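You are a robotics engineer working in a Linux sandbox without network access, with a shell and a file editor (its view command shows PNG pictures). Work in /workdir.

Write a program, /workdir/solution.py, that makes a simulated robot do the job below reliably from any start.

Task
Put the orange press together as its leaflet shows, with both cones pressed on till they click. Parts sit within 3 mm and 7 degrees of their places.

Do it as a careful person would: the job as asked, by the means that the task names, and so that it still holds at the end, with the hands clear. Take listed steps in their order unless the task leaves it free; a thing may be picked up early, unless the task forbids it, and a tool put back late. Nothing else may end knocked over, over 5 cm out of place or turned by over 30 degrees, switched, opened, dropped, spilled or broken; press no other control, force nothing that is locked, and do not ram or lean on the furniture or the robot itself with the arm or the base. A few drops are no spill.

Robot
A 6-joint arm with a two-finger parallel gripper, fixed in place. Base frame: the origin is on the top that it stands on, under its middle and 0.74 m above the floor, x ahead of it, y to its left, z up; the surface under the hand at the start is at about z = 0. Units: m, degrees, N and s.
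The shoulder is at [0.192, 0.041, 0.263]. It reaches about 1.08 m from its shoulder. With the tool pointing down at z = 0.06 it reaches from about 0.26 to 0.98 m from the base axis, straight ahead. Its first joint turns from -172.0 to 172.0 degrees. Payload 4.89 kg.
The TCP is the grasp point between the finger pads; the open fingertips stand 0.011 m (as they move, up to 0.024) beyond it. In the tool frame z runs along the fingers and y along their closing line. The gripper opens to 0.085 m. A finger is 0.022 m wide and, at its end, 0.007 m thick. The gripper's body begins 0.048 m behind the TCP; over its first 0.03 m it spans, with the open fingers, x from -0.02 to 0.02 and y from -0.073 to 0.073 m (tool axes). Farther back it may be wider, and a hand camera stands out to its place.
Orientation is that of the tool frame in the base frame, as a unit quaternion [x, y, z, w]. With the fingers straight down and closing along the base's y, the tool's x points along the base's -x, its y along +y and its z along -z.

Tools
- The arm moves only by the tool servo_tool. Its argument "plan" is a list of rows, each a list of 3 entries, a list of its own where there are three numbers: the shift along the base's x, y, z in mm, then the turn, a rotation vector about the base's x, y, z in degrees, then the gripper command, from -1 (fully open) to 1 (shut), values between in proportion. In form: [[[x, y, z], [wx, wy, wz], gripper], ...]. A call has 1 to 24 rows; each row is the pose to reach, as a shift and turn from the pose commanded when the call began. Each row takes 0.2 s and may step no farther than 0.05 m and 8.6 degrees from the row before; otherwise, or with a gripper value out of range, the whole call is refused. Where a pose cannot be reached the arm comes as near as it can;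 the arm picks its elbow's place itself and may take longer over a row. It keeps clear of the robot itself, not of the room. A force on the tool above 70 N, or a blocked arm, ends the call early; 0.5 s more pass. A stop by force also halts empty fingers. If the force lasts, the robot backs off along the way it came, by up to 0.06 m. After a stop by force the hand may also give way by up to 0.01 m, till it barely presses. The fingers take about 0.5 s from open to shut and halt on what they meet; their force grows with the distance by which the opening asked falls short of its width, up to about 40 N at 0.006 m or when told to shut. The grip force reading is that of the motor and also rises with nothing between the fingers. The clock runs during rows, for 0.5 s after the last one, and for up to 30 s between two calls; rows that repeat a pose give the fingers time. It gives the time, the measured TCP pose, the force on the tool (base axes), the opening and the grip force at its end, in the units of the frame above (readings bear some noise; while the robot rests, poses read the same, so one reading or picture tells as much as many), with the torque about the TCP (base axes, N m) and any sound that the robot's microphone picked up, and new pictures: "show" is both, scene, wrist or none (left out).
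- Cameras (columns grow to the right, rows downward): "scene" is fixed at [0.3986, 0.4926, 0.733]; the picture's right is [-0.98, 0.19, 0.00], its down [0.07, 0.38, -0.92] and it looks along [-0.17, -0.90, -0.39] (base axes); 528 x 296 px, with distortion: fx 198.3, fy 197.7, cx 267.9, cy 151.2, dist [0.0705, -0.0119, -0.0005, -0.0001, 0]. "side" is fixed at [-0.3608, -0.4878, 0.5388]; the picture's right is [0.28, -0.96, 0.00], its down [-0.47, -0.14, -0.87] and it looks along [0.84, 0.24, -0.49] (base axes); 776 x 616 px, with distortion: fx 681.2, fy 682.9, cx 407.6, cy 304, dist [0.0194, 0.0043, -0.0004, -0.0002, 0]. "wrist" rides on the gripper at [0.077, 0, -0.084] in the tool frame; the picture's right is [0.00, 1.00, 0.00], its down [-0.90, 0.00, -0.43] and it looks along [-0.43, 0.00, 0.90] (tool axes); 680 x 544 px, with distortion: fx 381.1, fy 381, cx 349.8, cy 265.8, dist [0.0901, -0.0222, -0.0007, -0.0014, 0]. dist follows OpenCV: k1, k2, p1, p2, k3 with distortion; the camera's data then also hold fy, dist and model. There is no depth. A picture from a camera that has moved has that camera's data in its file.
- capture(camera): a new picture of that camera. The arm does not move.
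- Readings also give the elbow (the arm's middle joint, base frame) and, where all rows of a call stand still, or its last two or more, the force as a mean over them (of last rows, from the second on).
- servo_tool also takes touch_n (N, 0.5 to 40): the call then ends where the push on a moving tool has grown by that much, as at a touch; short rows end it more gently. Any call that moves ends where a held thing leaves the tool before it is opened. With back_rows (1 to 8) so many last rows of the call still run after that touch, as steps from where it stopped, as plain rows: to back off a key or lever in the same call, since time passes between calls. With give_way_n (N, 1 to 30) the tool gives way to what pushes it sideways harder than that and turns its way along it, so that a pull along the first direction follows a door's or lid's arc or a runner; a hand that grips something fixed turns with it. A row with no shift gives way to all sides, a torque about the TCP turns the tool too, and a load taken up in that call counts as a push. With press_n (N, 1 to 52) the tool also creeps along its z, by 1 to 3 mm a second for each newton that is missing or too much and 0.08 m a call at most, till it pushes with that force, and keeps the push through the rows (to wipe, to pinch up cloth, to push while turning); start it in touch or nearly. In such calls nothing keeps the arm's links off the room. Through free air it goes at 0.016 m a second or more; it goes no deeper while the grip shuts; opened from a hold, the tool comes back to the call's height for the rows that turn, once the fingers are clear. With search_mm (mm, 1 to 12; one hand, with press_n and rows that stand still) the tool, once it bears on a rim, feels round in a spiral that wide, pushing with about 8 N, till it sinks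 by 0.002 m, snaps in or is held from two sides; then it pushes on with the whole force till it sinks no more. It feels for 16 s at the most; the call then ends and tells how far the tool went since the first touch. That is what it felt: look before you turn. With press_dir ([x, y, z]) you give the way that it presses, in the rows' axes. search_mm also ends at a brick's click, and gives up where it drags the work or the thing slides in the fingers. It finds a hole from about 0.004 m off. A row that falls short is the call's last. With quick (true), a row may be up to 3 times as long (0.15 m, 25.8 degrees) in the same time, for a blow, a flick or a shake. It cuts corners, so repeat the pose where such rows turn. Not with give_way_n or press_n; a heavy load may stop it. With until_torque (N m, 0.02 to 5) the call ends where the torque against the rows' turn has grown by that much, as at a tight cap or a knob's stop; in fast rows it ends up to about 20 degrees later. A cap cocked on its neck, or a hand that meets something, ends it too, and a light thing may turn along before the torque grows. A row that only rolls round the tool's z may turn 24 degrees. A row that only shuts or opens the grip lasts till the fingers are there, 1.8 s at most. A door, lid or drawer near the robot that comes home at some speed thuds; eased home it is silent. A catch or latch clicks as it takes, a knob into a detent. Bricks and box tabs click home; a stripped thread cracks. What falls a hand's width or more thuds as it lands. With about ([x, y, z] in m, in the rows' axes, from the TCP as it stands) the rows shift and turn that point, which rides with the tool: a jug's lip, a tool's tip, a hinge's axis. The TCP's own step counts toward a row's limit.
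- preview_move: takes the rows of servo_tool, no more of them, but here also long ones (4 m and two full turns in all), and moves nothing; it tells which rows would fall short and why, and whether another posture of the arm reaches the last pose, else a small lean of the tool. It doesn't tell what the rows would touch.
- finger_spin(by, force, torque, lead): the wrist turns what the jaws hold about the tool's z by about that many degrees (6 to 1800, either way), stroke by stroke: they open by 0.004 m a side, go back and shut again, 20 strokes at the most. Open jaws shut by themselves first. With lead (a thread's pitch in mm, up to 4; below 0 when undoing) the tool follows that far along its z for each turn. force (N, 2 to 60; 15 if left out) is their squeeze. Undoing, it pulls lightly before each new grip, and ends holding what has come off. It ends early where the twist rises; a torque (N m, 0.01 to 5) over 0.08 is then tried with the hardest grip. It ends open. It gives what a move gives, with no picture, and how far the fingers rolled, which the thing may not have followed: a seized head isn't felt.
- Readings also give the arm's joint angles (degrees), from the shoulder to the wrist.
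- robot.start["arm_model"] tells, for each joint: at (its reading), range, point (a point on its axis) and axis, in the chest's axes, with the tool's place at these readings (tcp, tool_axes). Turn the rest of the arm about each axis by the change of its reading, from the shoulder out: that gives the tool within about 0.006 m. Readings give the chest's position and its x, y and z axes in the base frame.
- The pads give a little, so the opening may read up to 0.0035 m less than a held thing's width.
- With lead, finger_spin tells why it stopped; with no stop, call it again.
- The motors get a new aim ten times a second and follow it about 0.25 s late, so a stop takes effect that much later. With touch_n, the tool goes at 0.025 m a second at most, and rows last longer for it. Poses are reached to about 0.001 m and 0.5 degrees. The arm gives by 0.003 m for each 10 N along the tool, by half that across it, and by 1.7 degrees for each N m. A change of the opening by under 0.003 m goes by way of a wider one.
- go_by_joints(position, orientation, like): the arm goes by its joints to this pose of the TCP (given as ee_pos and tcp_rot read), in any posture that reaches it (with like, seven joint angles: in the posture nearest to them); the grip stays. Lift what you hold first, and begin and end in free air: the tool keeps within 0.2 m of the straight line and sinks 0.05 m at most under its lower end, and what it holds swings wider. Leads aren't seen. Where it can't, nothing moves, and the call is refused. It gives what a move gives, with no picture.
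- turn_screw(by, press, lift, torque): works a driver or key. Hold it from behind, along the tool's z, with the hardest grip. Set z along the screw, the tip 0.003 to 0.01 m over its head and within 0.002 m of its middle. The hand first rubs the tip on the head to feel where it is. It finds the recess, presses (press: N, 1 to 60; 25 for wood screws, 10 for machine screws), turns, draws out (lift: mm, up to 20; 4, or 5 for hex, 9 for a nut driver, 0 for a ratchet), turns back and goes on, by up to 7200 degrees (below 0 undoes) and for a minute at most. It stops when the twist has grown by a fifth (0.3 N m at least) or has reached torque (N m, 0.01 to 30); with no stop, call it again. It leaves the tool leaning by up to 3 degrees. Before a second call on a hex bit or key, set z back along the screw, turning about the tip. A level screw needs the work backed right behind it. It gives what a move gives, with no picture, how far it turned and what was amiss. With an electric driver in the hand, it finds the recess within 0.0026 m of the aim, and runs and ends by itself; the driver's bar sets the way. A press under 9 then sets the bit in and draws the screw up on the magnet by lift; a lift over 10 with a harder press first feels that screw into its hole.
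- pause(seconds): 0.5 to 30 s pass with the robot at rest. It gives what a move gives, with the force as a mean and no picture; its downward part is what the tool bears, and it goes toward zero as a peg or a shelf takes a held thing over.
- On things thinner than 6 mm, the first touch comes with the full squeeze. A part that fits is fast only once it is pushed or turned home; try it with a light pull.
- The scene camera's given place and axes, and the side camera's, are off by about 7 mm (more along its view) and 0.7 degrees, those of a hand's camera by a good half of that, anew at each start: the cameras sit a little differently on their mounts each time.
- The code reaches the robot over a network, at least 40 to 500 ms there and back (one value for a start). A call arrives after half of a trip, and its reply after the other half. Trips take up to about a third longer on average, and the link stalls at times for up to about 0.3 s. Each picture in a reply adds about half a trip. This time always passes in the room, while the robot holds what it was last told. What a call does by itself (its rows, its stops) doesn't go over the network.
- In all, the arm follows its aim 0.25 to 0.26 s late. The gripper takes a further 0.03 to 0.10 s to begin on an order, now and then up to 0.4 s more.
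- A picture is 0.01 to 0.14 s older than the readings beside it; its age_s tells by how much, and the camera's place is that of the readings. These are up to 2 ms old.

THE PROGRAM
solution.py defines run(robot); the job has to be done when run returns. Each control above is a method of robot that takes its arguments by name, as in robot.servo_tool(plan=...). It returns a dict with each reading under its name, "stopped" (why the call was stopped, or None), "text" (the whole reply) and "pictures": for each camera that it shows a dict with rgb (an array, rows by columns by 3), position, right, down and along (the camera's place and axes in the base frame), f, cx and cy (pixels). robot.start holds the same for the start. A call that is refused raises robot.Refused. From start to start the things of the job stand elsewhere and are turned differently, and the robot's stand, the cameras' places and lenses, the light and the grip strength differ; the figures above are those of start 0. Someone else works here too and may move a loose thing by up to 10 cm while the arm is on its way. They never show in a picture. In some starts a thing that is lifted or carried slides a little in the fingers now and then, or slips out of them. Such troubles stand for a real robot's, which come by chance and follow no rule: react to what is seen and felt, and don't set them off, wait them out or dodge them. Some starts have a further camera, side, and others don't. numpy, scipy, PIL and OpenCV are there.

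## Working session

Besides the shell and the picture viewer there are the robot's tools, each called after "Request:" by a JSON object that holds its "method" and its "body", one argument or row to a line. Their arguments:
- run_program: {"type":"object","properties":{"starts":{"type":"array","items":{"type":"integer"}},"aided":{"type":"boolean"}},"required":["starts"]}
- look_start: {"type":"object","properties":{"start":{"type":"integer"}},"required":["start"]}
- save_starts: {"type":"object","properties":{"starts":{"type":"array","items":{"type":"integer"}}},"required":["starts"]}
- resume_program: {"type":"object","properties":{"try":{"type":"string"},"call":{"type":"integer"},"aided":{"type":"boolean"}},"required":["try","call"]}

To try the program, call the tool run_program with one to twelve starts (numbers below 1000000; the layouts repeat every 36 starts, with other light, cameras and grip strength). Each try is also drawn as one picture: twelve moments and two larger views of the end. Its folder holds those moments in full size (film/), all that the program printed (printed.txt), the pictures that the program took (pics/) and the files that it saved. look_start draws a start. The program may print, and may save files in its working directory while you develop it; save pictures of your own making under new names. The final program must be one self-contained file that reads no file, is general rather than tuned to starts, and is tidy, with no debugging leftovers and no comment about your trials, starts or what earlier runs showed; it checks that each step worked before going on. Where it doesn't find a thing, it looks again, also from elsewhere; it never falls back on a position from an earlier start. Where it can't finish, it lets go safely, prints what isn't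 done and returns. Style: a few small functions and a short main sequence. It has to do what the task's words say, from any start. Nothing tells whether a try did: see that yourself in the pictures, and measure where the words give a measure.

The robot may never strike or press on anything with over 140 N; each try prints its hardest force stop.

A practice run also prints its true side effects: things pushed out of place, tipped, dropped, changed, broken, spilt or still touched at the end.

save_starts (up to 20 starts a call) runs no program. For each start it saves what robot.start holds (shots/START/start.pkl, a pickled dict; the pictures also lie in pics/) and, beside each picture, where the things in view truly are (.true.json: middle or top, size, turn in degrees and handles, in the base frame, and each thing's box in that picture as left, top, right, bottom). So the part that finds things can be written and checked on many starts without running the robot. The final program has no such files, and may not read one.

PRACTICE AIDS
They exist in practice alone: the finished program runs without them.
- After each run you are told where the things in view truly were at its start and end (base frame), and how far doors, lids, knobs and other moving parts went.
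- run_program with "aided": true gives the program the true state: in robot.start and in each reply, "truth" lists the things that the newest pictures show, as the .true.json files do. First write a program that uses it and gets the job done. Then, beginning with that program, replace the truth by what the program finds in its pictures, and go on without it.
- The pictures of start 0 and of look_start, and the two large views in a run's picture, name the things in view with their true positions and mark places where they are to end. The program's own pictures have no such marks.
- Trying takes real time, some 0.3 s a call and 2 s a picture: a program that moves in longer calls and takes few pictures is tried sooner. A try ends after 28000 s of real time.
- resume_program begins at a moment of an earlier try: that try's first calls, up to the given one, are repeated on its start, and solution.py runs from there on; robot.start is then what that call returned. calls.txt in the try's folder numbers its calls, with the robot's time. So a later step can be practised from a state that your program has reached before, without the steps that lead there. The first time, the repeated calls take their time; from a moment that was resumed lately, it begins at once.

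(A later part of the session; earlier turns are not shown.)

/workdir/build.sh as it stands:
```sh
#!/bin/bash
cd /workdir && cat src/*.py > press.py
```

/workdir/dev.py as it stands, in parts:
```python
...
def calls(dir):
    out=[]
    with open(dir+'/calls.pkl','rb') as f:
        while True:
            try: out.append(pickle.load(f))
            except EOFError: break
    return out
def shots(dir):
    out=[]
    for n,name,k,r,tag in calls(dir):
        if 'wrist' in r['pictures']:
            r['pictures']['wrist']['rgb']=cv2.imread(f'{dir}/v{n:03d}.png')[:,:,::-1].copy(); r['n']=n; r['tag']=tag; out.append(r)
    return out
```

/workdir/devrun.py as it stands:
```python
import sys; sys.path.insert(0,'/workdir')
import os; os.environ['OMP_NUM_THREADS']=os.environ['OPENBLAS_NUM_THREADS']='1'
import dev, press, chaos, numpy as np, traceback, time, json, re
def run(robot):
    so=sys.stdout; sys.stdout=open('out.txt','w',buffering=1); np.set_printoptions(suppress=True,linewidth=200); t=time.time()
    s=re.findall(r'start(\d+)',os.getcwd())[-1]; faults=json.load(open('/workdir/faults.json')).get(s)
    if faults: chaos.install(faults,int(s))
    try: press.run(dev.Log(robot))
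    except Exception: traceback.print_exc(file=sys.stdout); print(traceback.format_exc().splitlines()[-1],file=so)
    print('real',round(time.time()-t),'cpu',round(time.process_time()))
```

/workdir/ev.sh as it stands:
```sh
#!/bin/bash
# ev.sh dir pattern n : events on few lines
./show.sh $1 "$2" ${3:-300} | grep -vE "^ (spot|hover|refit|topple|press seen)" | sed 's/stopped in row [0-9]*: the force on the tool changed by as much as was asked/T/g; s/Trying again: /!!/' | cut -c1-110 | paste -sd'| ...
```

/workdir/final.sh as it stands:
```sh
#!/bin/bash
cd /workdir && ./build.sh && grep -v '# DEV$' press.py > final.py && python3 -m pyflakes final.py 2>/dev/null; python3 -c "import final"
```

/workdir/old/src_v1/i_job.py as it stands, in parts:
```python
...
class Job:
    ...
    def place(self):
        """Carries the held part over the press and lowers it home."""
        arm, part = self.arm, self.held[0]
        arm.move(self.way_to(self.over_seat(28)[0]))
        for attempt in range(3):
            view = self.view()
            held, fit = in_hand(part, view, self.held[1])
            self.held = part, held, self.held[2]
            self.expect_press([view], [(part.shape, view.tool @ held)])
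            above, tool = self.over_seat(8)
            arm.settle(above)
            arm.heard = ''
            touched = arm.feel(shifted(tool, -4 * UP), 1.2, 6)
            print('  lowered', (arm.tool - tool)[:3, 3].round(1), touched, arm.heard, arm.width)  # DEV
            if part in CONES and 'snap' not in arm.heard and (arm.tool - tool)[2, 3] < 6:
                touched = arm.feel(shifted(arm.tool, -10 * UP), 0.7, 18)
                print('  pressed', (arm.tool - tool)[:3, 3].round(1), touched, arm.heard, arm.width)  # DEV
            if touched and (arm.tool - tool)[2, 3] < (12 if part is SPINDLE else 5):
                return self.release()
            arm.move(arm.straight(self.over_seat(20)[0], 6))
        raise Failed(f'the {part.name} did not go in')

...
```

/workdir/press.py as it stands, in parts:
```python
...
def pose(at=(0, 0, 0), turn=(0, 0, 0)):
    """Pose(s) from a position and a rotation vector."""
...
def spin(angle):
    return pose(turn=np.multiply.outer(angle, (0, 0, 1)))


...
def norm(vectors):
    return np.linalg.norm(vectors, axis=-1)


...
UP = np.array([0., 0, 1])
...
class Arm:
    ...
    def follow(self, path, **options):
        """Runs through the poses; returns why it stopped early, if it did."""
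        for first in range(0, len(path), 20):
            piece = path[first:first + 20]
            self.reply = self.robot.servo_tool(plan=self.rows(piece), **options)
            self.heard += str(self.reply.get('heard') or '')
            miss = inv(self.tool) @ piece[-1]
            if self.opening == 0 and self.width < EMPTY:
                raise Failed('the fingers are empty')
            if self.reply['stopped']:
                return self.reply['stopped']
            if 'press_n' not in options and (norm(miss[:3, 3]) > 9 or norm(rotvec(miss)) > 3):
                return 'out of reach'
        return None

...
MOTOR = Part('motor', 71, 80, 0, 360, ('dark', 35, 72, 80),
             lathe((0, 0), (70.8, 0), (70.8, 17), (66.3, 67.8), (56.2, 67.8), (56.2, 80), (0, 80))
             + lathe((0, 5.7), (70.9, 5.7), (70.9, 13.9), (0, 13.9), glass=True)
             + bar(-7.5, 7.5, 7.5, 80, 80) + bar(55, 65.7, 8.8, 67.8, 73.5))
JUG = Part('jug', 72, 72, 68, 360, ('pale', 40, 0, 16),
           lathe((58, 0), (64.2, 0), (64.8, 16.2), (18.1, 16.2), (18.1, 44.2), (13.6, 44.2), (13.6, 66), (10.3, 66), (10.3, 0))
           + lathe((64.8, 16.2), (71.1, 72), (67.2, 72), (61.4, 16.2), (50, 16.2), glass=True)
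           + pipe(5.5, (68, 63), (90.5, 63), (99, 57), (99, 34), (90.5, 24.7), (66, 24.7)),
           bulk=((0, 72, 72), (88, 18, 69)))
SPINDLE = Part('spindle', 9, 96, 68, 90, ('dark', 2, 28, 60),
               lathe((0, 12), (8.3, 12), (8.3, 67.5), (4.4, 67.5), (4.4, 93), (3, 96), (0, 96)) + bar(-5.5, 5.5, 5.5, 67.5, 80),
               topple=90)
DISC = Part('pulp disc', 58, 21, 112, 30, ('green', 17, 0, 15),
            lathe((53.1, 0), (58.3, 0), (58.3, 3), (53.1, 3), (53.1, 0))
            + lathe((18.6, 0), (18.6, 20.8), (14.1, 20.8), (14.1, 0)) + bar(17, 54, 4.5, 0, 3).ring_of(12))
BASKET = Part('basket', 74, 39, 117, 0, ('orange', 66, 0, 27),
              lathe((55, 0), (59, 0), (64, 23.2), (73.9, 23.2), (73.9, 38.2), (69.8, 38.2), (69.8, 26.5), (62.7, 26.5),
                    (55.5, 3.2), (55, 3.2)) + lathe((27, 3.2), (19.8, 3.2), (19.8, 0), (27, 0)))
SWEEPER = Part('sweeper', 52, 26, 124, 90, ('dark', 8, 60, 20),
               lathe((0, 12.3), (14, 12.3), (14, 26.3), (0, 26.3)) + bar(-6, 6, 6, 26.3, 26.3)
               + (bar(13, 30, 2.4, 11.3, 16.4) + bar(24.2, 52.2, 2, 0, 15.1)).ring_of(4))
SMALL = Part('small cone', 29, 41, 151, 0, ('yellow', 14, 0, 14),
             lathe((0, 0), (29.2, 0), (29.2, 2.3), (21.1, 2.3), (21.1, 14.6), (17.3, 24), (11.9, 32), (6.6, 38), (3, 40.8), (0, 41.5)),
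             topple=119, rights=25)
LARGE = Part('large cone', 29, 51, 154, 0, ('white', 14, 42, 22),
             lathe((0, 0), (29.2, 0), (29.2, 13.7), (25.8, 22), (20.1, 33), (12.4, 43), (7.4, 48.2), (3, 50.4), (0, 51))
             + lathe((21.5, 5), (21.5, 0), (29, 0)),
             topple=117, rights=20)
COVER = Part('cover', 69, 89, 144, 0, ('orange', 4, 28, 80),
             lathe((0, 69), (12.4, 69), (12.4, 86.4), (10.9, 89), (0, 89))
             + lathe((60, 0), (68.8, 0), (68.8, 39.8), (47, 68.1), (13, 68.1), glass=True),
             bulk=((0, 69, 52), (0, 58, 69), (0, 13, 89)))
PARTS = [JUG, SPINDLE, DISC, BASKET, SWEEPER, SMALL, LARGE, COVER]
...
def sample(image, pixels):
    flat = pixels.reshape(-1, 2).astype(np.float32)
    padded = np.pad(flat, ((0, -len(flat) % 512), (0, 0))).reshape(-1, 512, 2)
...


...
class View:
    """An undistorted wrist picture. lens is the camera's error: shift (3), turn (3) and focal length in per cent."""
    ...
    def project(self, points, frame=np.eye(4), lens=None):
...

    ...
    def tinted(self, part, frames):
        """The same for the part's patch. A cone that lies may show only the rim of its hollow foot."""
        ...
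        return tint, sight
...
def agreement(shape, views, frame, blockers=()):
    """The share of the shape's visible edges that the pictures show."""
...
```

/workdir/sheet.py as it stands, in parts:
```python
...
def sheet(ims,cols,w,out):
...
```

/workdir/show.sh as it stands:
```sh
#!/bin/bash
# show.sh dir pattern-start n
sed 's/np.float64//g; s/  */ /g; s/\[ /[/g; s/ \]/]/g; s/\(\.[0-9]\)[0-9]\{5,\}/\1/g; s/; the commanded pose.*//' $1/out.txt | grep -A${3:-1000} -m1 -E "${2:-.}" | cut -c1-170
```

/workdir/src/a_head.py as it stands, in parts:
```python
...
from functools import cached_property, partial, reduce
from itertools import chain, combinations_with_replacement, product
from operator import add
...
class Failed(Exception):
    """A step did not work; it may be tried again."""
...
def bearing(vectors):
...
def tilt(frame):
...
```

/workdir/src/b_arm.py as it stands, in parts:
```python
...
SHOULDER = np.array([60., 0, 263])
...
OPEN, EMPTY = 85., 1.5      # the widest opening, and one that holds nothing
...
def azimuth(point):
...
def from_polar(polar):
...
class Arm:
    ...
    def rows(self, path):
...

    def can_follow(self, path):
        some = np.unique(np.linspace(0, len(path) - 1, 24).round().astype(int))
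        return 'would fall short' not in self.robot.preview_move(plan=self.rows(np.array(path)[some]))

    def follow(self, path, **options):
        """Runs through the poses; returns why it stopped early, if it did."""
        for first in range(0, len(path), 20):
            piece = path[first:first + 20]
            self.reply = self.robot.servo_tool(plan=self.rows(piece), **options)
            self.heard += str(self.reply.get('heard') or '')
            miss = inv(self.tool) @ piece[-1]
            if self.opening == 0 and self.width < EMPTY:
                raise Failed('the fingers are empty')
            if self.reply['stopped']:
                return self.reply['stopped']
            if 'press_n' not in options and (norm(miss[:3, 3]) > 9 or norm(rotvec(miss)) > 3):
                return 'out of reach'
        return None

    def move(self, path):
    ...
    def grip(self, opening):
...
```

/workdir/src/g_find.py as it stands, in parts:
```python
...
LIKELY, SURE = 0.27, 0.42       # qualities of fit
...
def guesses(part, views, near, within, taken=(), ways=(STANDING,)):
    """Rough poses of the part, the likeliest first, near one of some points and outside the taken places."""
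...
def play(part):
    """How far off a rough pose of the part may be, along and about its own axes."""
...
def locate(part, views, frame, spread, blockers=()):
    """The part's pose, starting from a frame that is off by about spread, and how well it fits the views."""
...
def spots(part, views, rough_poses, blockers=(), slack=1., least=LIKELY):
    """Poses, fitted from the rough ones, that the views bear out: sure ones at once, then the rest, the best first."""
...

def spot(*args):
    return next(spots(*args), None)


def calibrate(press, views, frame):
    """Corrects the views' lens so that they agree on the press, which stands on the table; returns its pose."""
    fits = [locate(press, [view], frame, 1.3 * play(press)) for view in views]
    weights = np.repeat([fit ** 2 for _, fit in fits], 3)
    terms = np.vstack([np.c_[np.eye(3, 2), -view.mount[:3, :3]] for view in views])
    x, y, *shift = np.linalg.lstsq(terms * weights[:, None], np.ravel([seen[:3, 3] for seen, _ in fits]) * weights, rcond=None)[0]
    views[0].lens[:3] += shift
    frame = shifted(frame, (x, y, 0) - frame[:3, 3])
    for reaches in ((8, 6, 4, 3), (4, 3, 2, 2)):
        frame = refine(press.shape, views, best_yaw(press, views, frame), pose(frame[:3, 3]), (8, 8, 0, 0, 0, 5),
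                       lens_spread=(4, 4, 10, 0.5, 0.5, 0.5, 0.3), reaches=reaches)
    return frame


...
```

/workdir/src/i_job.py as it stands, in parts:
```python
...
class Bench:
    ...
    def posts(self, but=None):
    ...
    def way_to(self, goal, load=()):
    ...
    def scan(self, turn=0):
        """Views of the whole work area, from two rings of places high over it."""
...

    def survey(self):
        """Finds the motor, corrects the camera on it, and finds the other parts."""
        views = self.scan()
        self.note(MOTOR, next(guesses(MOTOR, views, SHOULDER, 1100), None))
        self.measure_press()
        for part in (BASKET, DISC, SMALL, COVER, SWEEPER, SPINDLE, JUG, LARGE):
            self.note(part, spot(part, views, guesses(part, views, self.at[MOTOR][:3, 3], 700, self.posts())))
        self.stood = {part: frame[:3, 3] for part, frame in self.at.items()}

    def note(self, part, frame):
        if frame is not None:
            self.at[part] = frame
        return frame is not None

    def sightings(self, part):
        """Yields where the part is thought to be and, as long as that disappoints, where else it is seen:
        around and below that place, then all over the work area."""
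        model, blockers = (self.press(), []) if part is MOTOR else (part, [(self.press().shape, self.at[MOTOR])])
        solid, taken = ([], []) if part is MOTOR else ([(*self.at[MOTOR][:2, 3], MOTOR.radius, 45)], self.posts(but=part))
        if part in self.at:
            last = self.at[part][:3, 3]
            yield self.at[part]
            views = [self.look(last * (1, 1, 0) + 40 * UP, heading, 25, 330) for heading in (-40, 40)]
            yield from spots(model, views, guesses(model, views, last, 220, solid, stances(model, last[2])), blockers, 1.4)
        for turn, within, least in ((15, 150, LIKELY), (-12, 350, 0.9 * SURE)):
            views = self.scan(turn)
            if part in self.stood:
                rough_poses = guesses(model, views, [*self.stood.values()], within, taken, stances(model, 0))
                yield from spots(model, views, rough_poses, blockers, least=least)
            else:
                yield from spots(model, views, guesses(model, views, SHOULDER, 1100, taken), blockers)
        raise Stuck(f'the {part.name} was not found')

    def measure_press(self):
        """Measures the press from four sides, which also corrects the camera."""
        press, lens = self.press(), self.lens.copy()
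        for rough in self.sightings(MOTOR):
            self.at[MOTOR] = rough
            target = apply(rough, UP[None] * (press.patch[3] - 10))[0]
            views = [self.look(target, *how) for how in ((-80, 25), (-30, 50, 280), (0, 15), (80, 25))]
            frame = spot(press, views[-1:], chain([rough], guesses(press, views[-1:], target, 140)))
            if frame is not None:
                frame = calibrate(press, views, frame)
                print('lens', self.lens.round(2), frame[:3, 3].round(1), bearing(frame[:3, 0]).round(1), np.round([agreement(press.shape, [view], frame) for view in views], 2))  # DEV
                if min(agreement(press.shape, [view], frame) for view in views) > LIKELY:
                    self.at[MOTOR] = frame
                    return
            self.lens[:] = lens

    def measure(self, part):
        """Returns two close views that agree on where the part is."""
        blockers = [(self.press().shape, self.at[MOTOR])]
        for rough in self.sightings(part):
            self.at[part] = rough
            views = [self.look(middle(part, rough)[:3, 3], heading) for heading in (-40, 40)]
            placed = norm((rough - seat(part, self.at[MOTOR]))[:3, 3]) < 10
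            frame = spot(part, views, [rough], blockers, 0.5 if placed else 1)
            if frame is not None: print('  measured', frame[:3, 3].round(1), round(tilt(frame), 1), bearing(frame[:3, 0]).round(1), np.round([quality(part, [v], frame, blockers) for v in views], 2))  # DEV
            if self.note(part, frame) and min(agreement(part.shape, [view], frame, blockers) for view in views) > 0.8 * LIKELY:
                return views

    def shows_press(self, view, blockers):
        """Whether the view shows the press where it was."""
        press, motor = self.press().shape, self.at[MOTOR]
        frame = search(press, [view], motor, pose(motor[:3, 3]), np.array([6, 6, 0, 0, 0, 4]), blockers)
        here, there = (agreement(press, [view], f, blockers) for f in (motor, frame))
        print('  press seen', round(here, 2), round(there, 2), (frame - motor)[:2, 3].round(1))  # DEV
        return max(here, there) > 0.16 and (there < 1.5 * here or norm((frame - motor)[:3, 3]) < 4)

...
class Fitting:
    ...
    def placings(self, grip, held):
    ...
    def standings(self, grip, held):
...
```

```bash
cd /workdir; python3 sm.py runs/024* | sed 's/the fingers are empty/EMPTY/g' | cut -c1-500; ./ev.sh runs/024_start38 "== spindle" 200 | cut -c1-2300;  ./ev.sh runs/024_start43 "== spindle" 200 | sed '/== pulp/,$d' | sed 's/|grasp [^|]*//g' | cut -c1-1500
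```

```text
024_start37 real 867 cpu 168 worst 1.1/1.4 ['jug 6:EMPTY.', 'small:EMPTY.', 'small:slid2/8q0.47', 'large:FAULT', 'large:EMPTY.', 'large:FAULT', 'large:EMPTY.', 'large:FAULT', 'large:EMPTY.', 'large:slid1/12q0.43'] lowq []
024_start38 real 577 cpu 194 worst 0.9/0.3 ['spind:FAULT', 'spind:EMPTY.', 'spind:the hand cannot get there.', 'spind:the hand cannot get there.', 'spind:the hand cannot get there.', 'spind:the hand cannot get there.', 'spind:the hand cannot get there.', 'spind:the hand cannot get there.', 'spind:the hand cannot get there.', 'spind:the hand cannot get there.', 'spind:the hand cannot get there.', 'spind:the hand cannot get there.', 'spind:the hand cannot get there.', 'Stopped: the spindle could n
024_start39 real 928 cpu 216 worst 1.0/4.8 ['spind:FAULT', 'spind:EMPTY.', 'spind:FAULT', 'spind:EMPTY.', 'small:FAULT', 'small:slid1/7q0.45', 'large:EMPTY.'] lowq []
024_start43 real 1204 cpu 266 worst 1.8/0.9 ['spind:FAULT', 'spind:EMPTY.', 'spind:FAULT', 'spind:EMPTY.', 'small:FAULT', 'small:EMPTY.', 'large:FAULT', 'large:EMPTY.', 'cover:slid3/2q0.31'] lowq ['spind0.34']

== spindle 139.5|measured [365.9 -265.5 7.9] 0.3 178.4 [0.41 0.47]|grasp 69.5 180.0 0.0 1.0 cost 3.3|at grasp [-0.6 0.2 -0.4] None|width 11.5|
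FAULT topple|topple at [417. -240. 135.]|!!the fingers are empty.|measured [430. -183.3 14.5] 88.9 -51.5 [0.36 0.56]|grasp 69.5 120.0 -70.0 0.0 cost 1121.3|grasp 40 135.0 -80.0 0.6 cost 1120.7|grasp 12 150.0 -75.0 0.6 cost 1167.3|!!the hand cannot get there.|measured [430.2 -183.1 15.5] 89.3 -51.0 [0.38 0.48]|grasp 69.5 120.0 -75.0 0.0 cost 1121.7|grasp 40 150.0 -75.0 0.6 cost 1121.1|grasp 12 150.0 -70.0 0.6 cost 1160.4|!!the hand cannot get there.|measured [430.3 -183.1 15.6] 89.4 -50.7 [0.38 0.47]|grasp 69.5 120.0 -80.0 0.0 cost 1122.4|grasp 40 150.0 -75.0 0.6 cost 1120.9|grasp 12 150.0 -70.0 0.6 cost 1158.7|!!the hand cannot get there.|measured [430. -183.4 14.5] 88.9 -51.5 [0.38 0.55]|grasp 69.5 120.0 -70.0 0.0 cost 1121.2|grasp 40 135.0 -80.0 0.6 cost 1120.8|grasp 12 150.0 -75.0 0.6 cost 1168.1|!!the hand cannot get there.|measured [430.2 -183. 15.9] 89.5 -50.5 [0.39 0.44]|grasp 69.5 120.0 -75.0 0.0 cost 1121.8|grasp 40 135.0 -80.0 0.6 cost 1121.5|grasp 12 150.0 -75.0 0.6 cost 1178.9|!!the hand cannot get there.|measured [430.1 -183.3 15.4] 89.5 -49.5 [0.38 0.47]|grasp 69.5 30.0 -80.0 0.0 cost 1122.4|grasp 40 60.0 -75.0 0.6 cost 1121.7|grasp 12 60.0 -75.0 0.6 cost 1160.5|!!the hand cannot get there.|measured [430.4 -183.3 15.] 89.2 -49.4 [0.38 0.46]|grasp 69.5 30.0 -75.0 0.0 cost 1121.3|grasp 40 60.0 -75.0 0.6 cost 1122.9|grasp 12 60.0 -75.0 0.6 cost 1163.2|!!the hand cannot get there.|measured [430. -183.2 15.4] 89.4 -49.3 [0.39 0.51]|grasp 69.5 30.0 -75.0 0.0 cost 1121.7|grasp 40 45.0 -80.0 0.6 cost 1120.4|grasp 12 45.0 -80.0 0.6 cost 1173.1|!!the hand cannot get there.|measured [430.2 -183.3 15.2] 89.3 128.9 [0.38 0.49]|grasp 69.5 300.0 -80.0 0.0 cost 1122.2|grasp 40 330.0 -75.0 0.6 cost 1117.9|grasp 12 330.0 -70.0 0.6 cost 1132.1|!!the hand cannot get there.|!!the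 hand cannot get there.|!!the hand cannot get there.|Stopped: the spindle could not be put on. Not in place: spindle, pulp disc, basket, sweeper, small cone, large|real 577 cpu 194

== spindle 163.4|measured [315.1 -269.3 7.7] 0.2 2.7 [0.48 0.42]|at grasp [-1.2 1.2 -0.1] None|width 11.2|
FAULT topple|topple at [320. -359. 146.]|!!the fingers are empty.|measured [300.9 -369.4 17.] 90.4 123.5 [0.54 0.61]|at grasp [-0.7 -0.1 0.6] None|width 16.8|stand at [462. -417. 63.] lean 0 askew 90|stood [443.8 -401.6 8.9] T|measured [440.7 -405.2 9.] 90.4 -134.1 [0.52 0.49]|at grasp [0.2 0.5 0.] None|width 8.9|stand at [661. -230. 107.] lean 65 askew 5|stood [665.4 -247.1 9.2] T|measured [669.1 -237.4 17.4] 90.6 -33.9 [0.4 0.63]|at grasp [0.4 0.1 -0.3] None|width 11.6|stand at [684. -151. 105.] lean 70 askew 0|stood [704.9 -163.6 0.7] T|measured [705.1 -161.9 -0.1] 0.4 66.2 [0.49 0.49]|at grasp [0.2 -1.6 -0.2] None|width 11.4|
FAULT topple|topple at [356. -345. 140.]|!!the fingers are empty.|measured [322.1 -364.1 17.7] 91.0 113.4 [0.46 0.44]|at grasp [-0.1 0.5 -0.5] None|width 16.8|stand at [462. -417. 63.] lean 0 askew 90|stood [445.4 -399.7 8.8] T|measured [445.4 -400.6 8.3] 90.3 44.6 [0.49 0.46]|at grasp [0.5 1.2 -2.3] None|width 11.7|stand at [661. -230. 107.] lean 65 askew 5|stood [663.4 -244.7 8.7] T|measured [658.4 -236.6 15.3] 89.8 -178.5 [0.34 0.54]|at grasp [-0.3 0.4 -1.8] None|width 11.0|stand at [685. -151. 107.] lean 65 askew 0|stood [703.4 -162.2 1.1] T|measured [700.7 -161.9 -0.1] 0.4 59.4 [0.49 0.48]|at grasp [-0.3 -0. 1.1] None|width 11.2|in hand [-0.3 -0.1 -0.2] [0.3 -0.4 -0.1] 0.38|in hand [0.1 -0.2 -0.8] [0.2 -1. -0.3] 0.39|lowered [0.7 0.4 0.2] True 11.2|measured [484.5 -273.7 68.1] 0.8 4.5 [0.42 0.39]|check [1.7 0.6 0.1] 0.8 0.5|
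```

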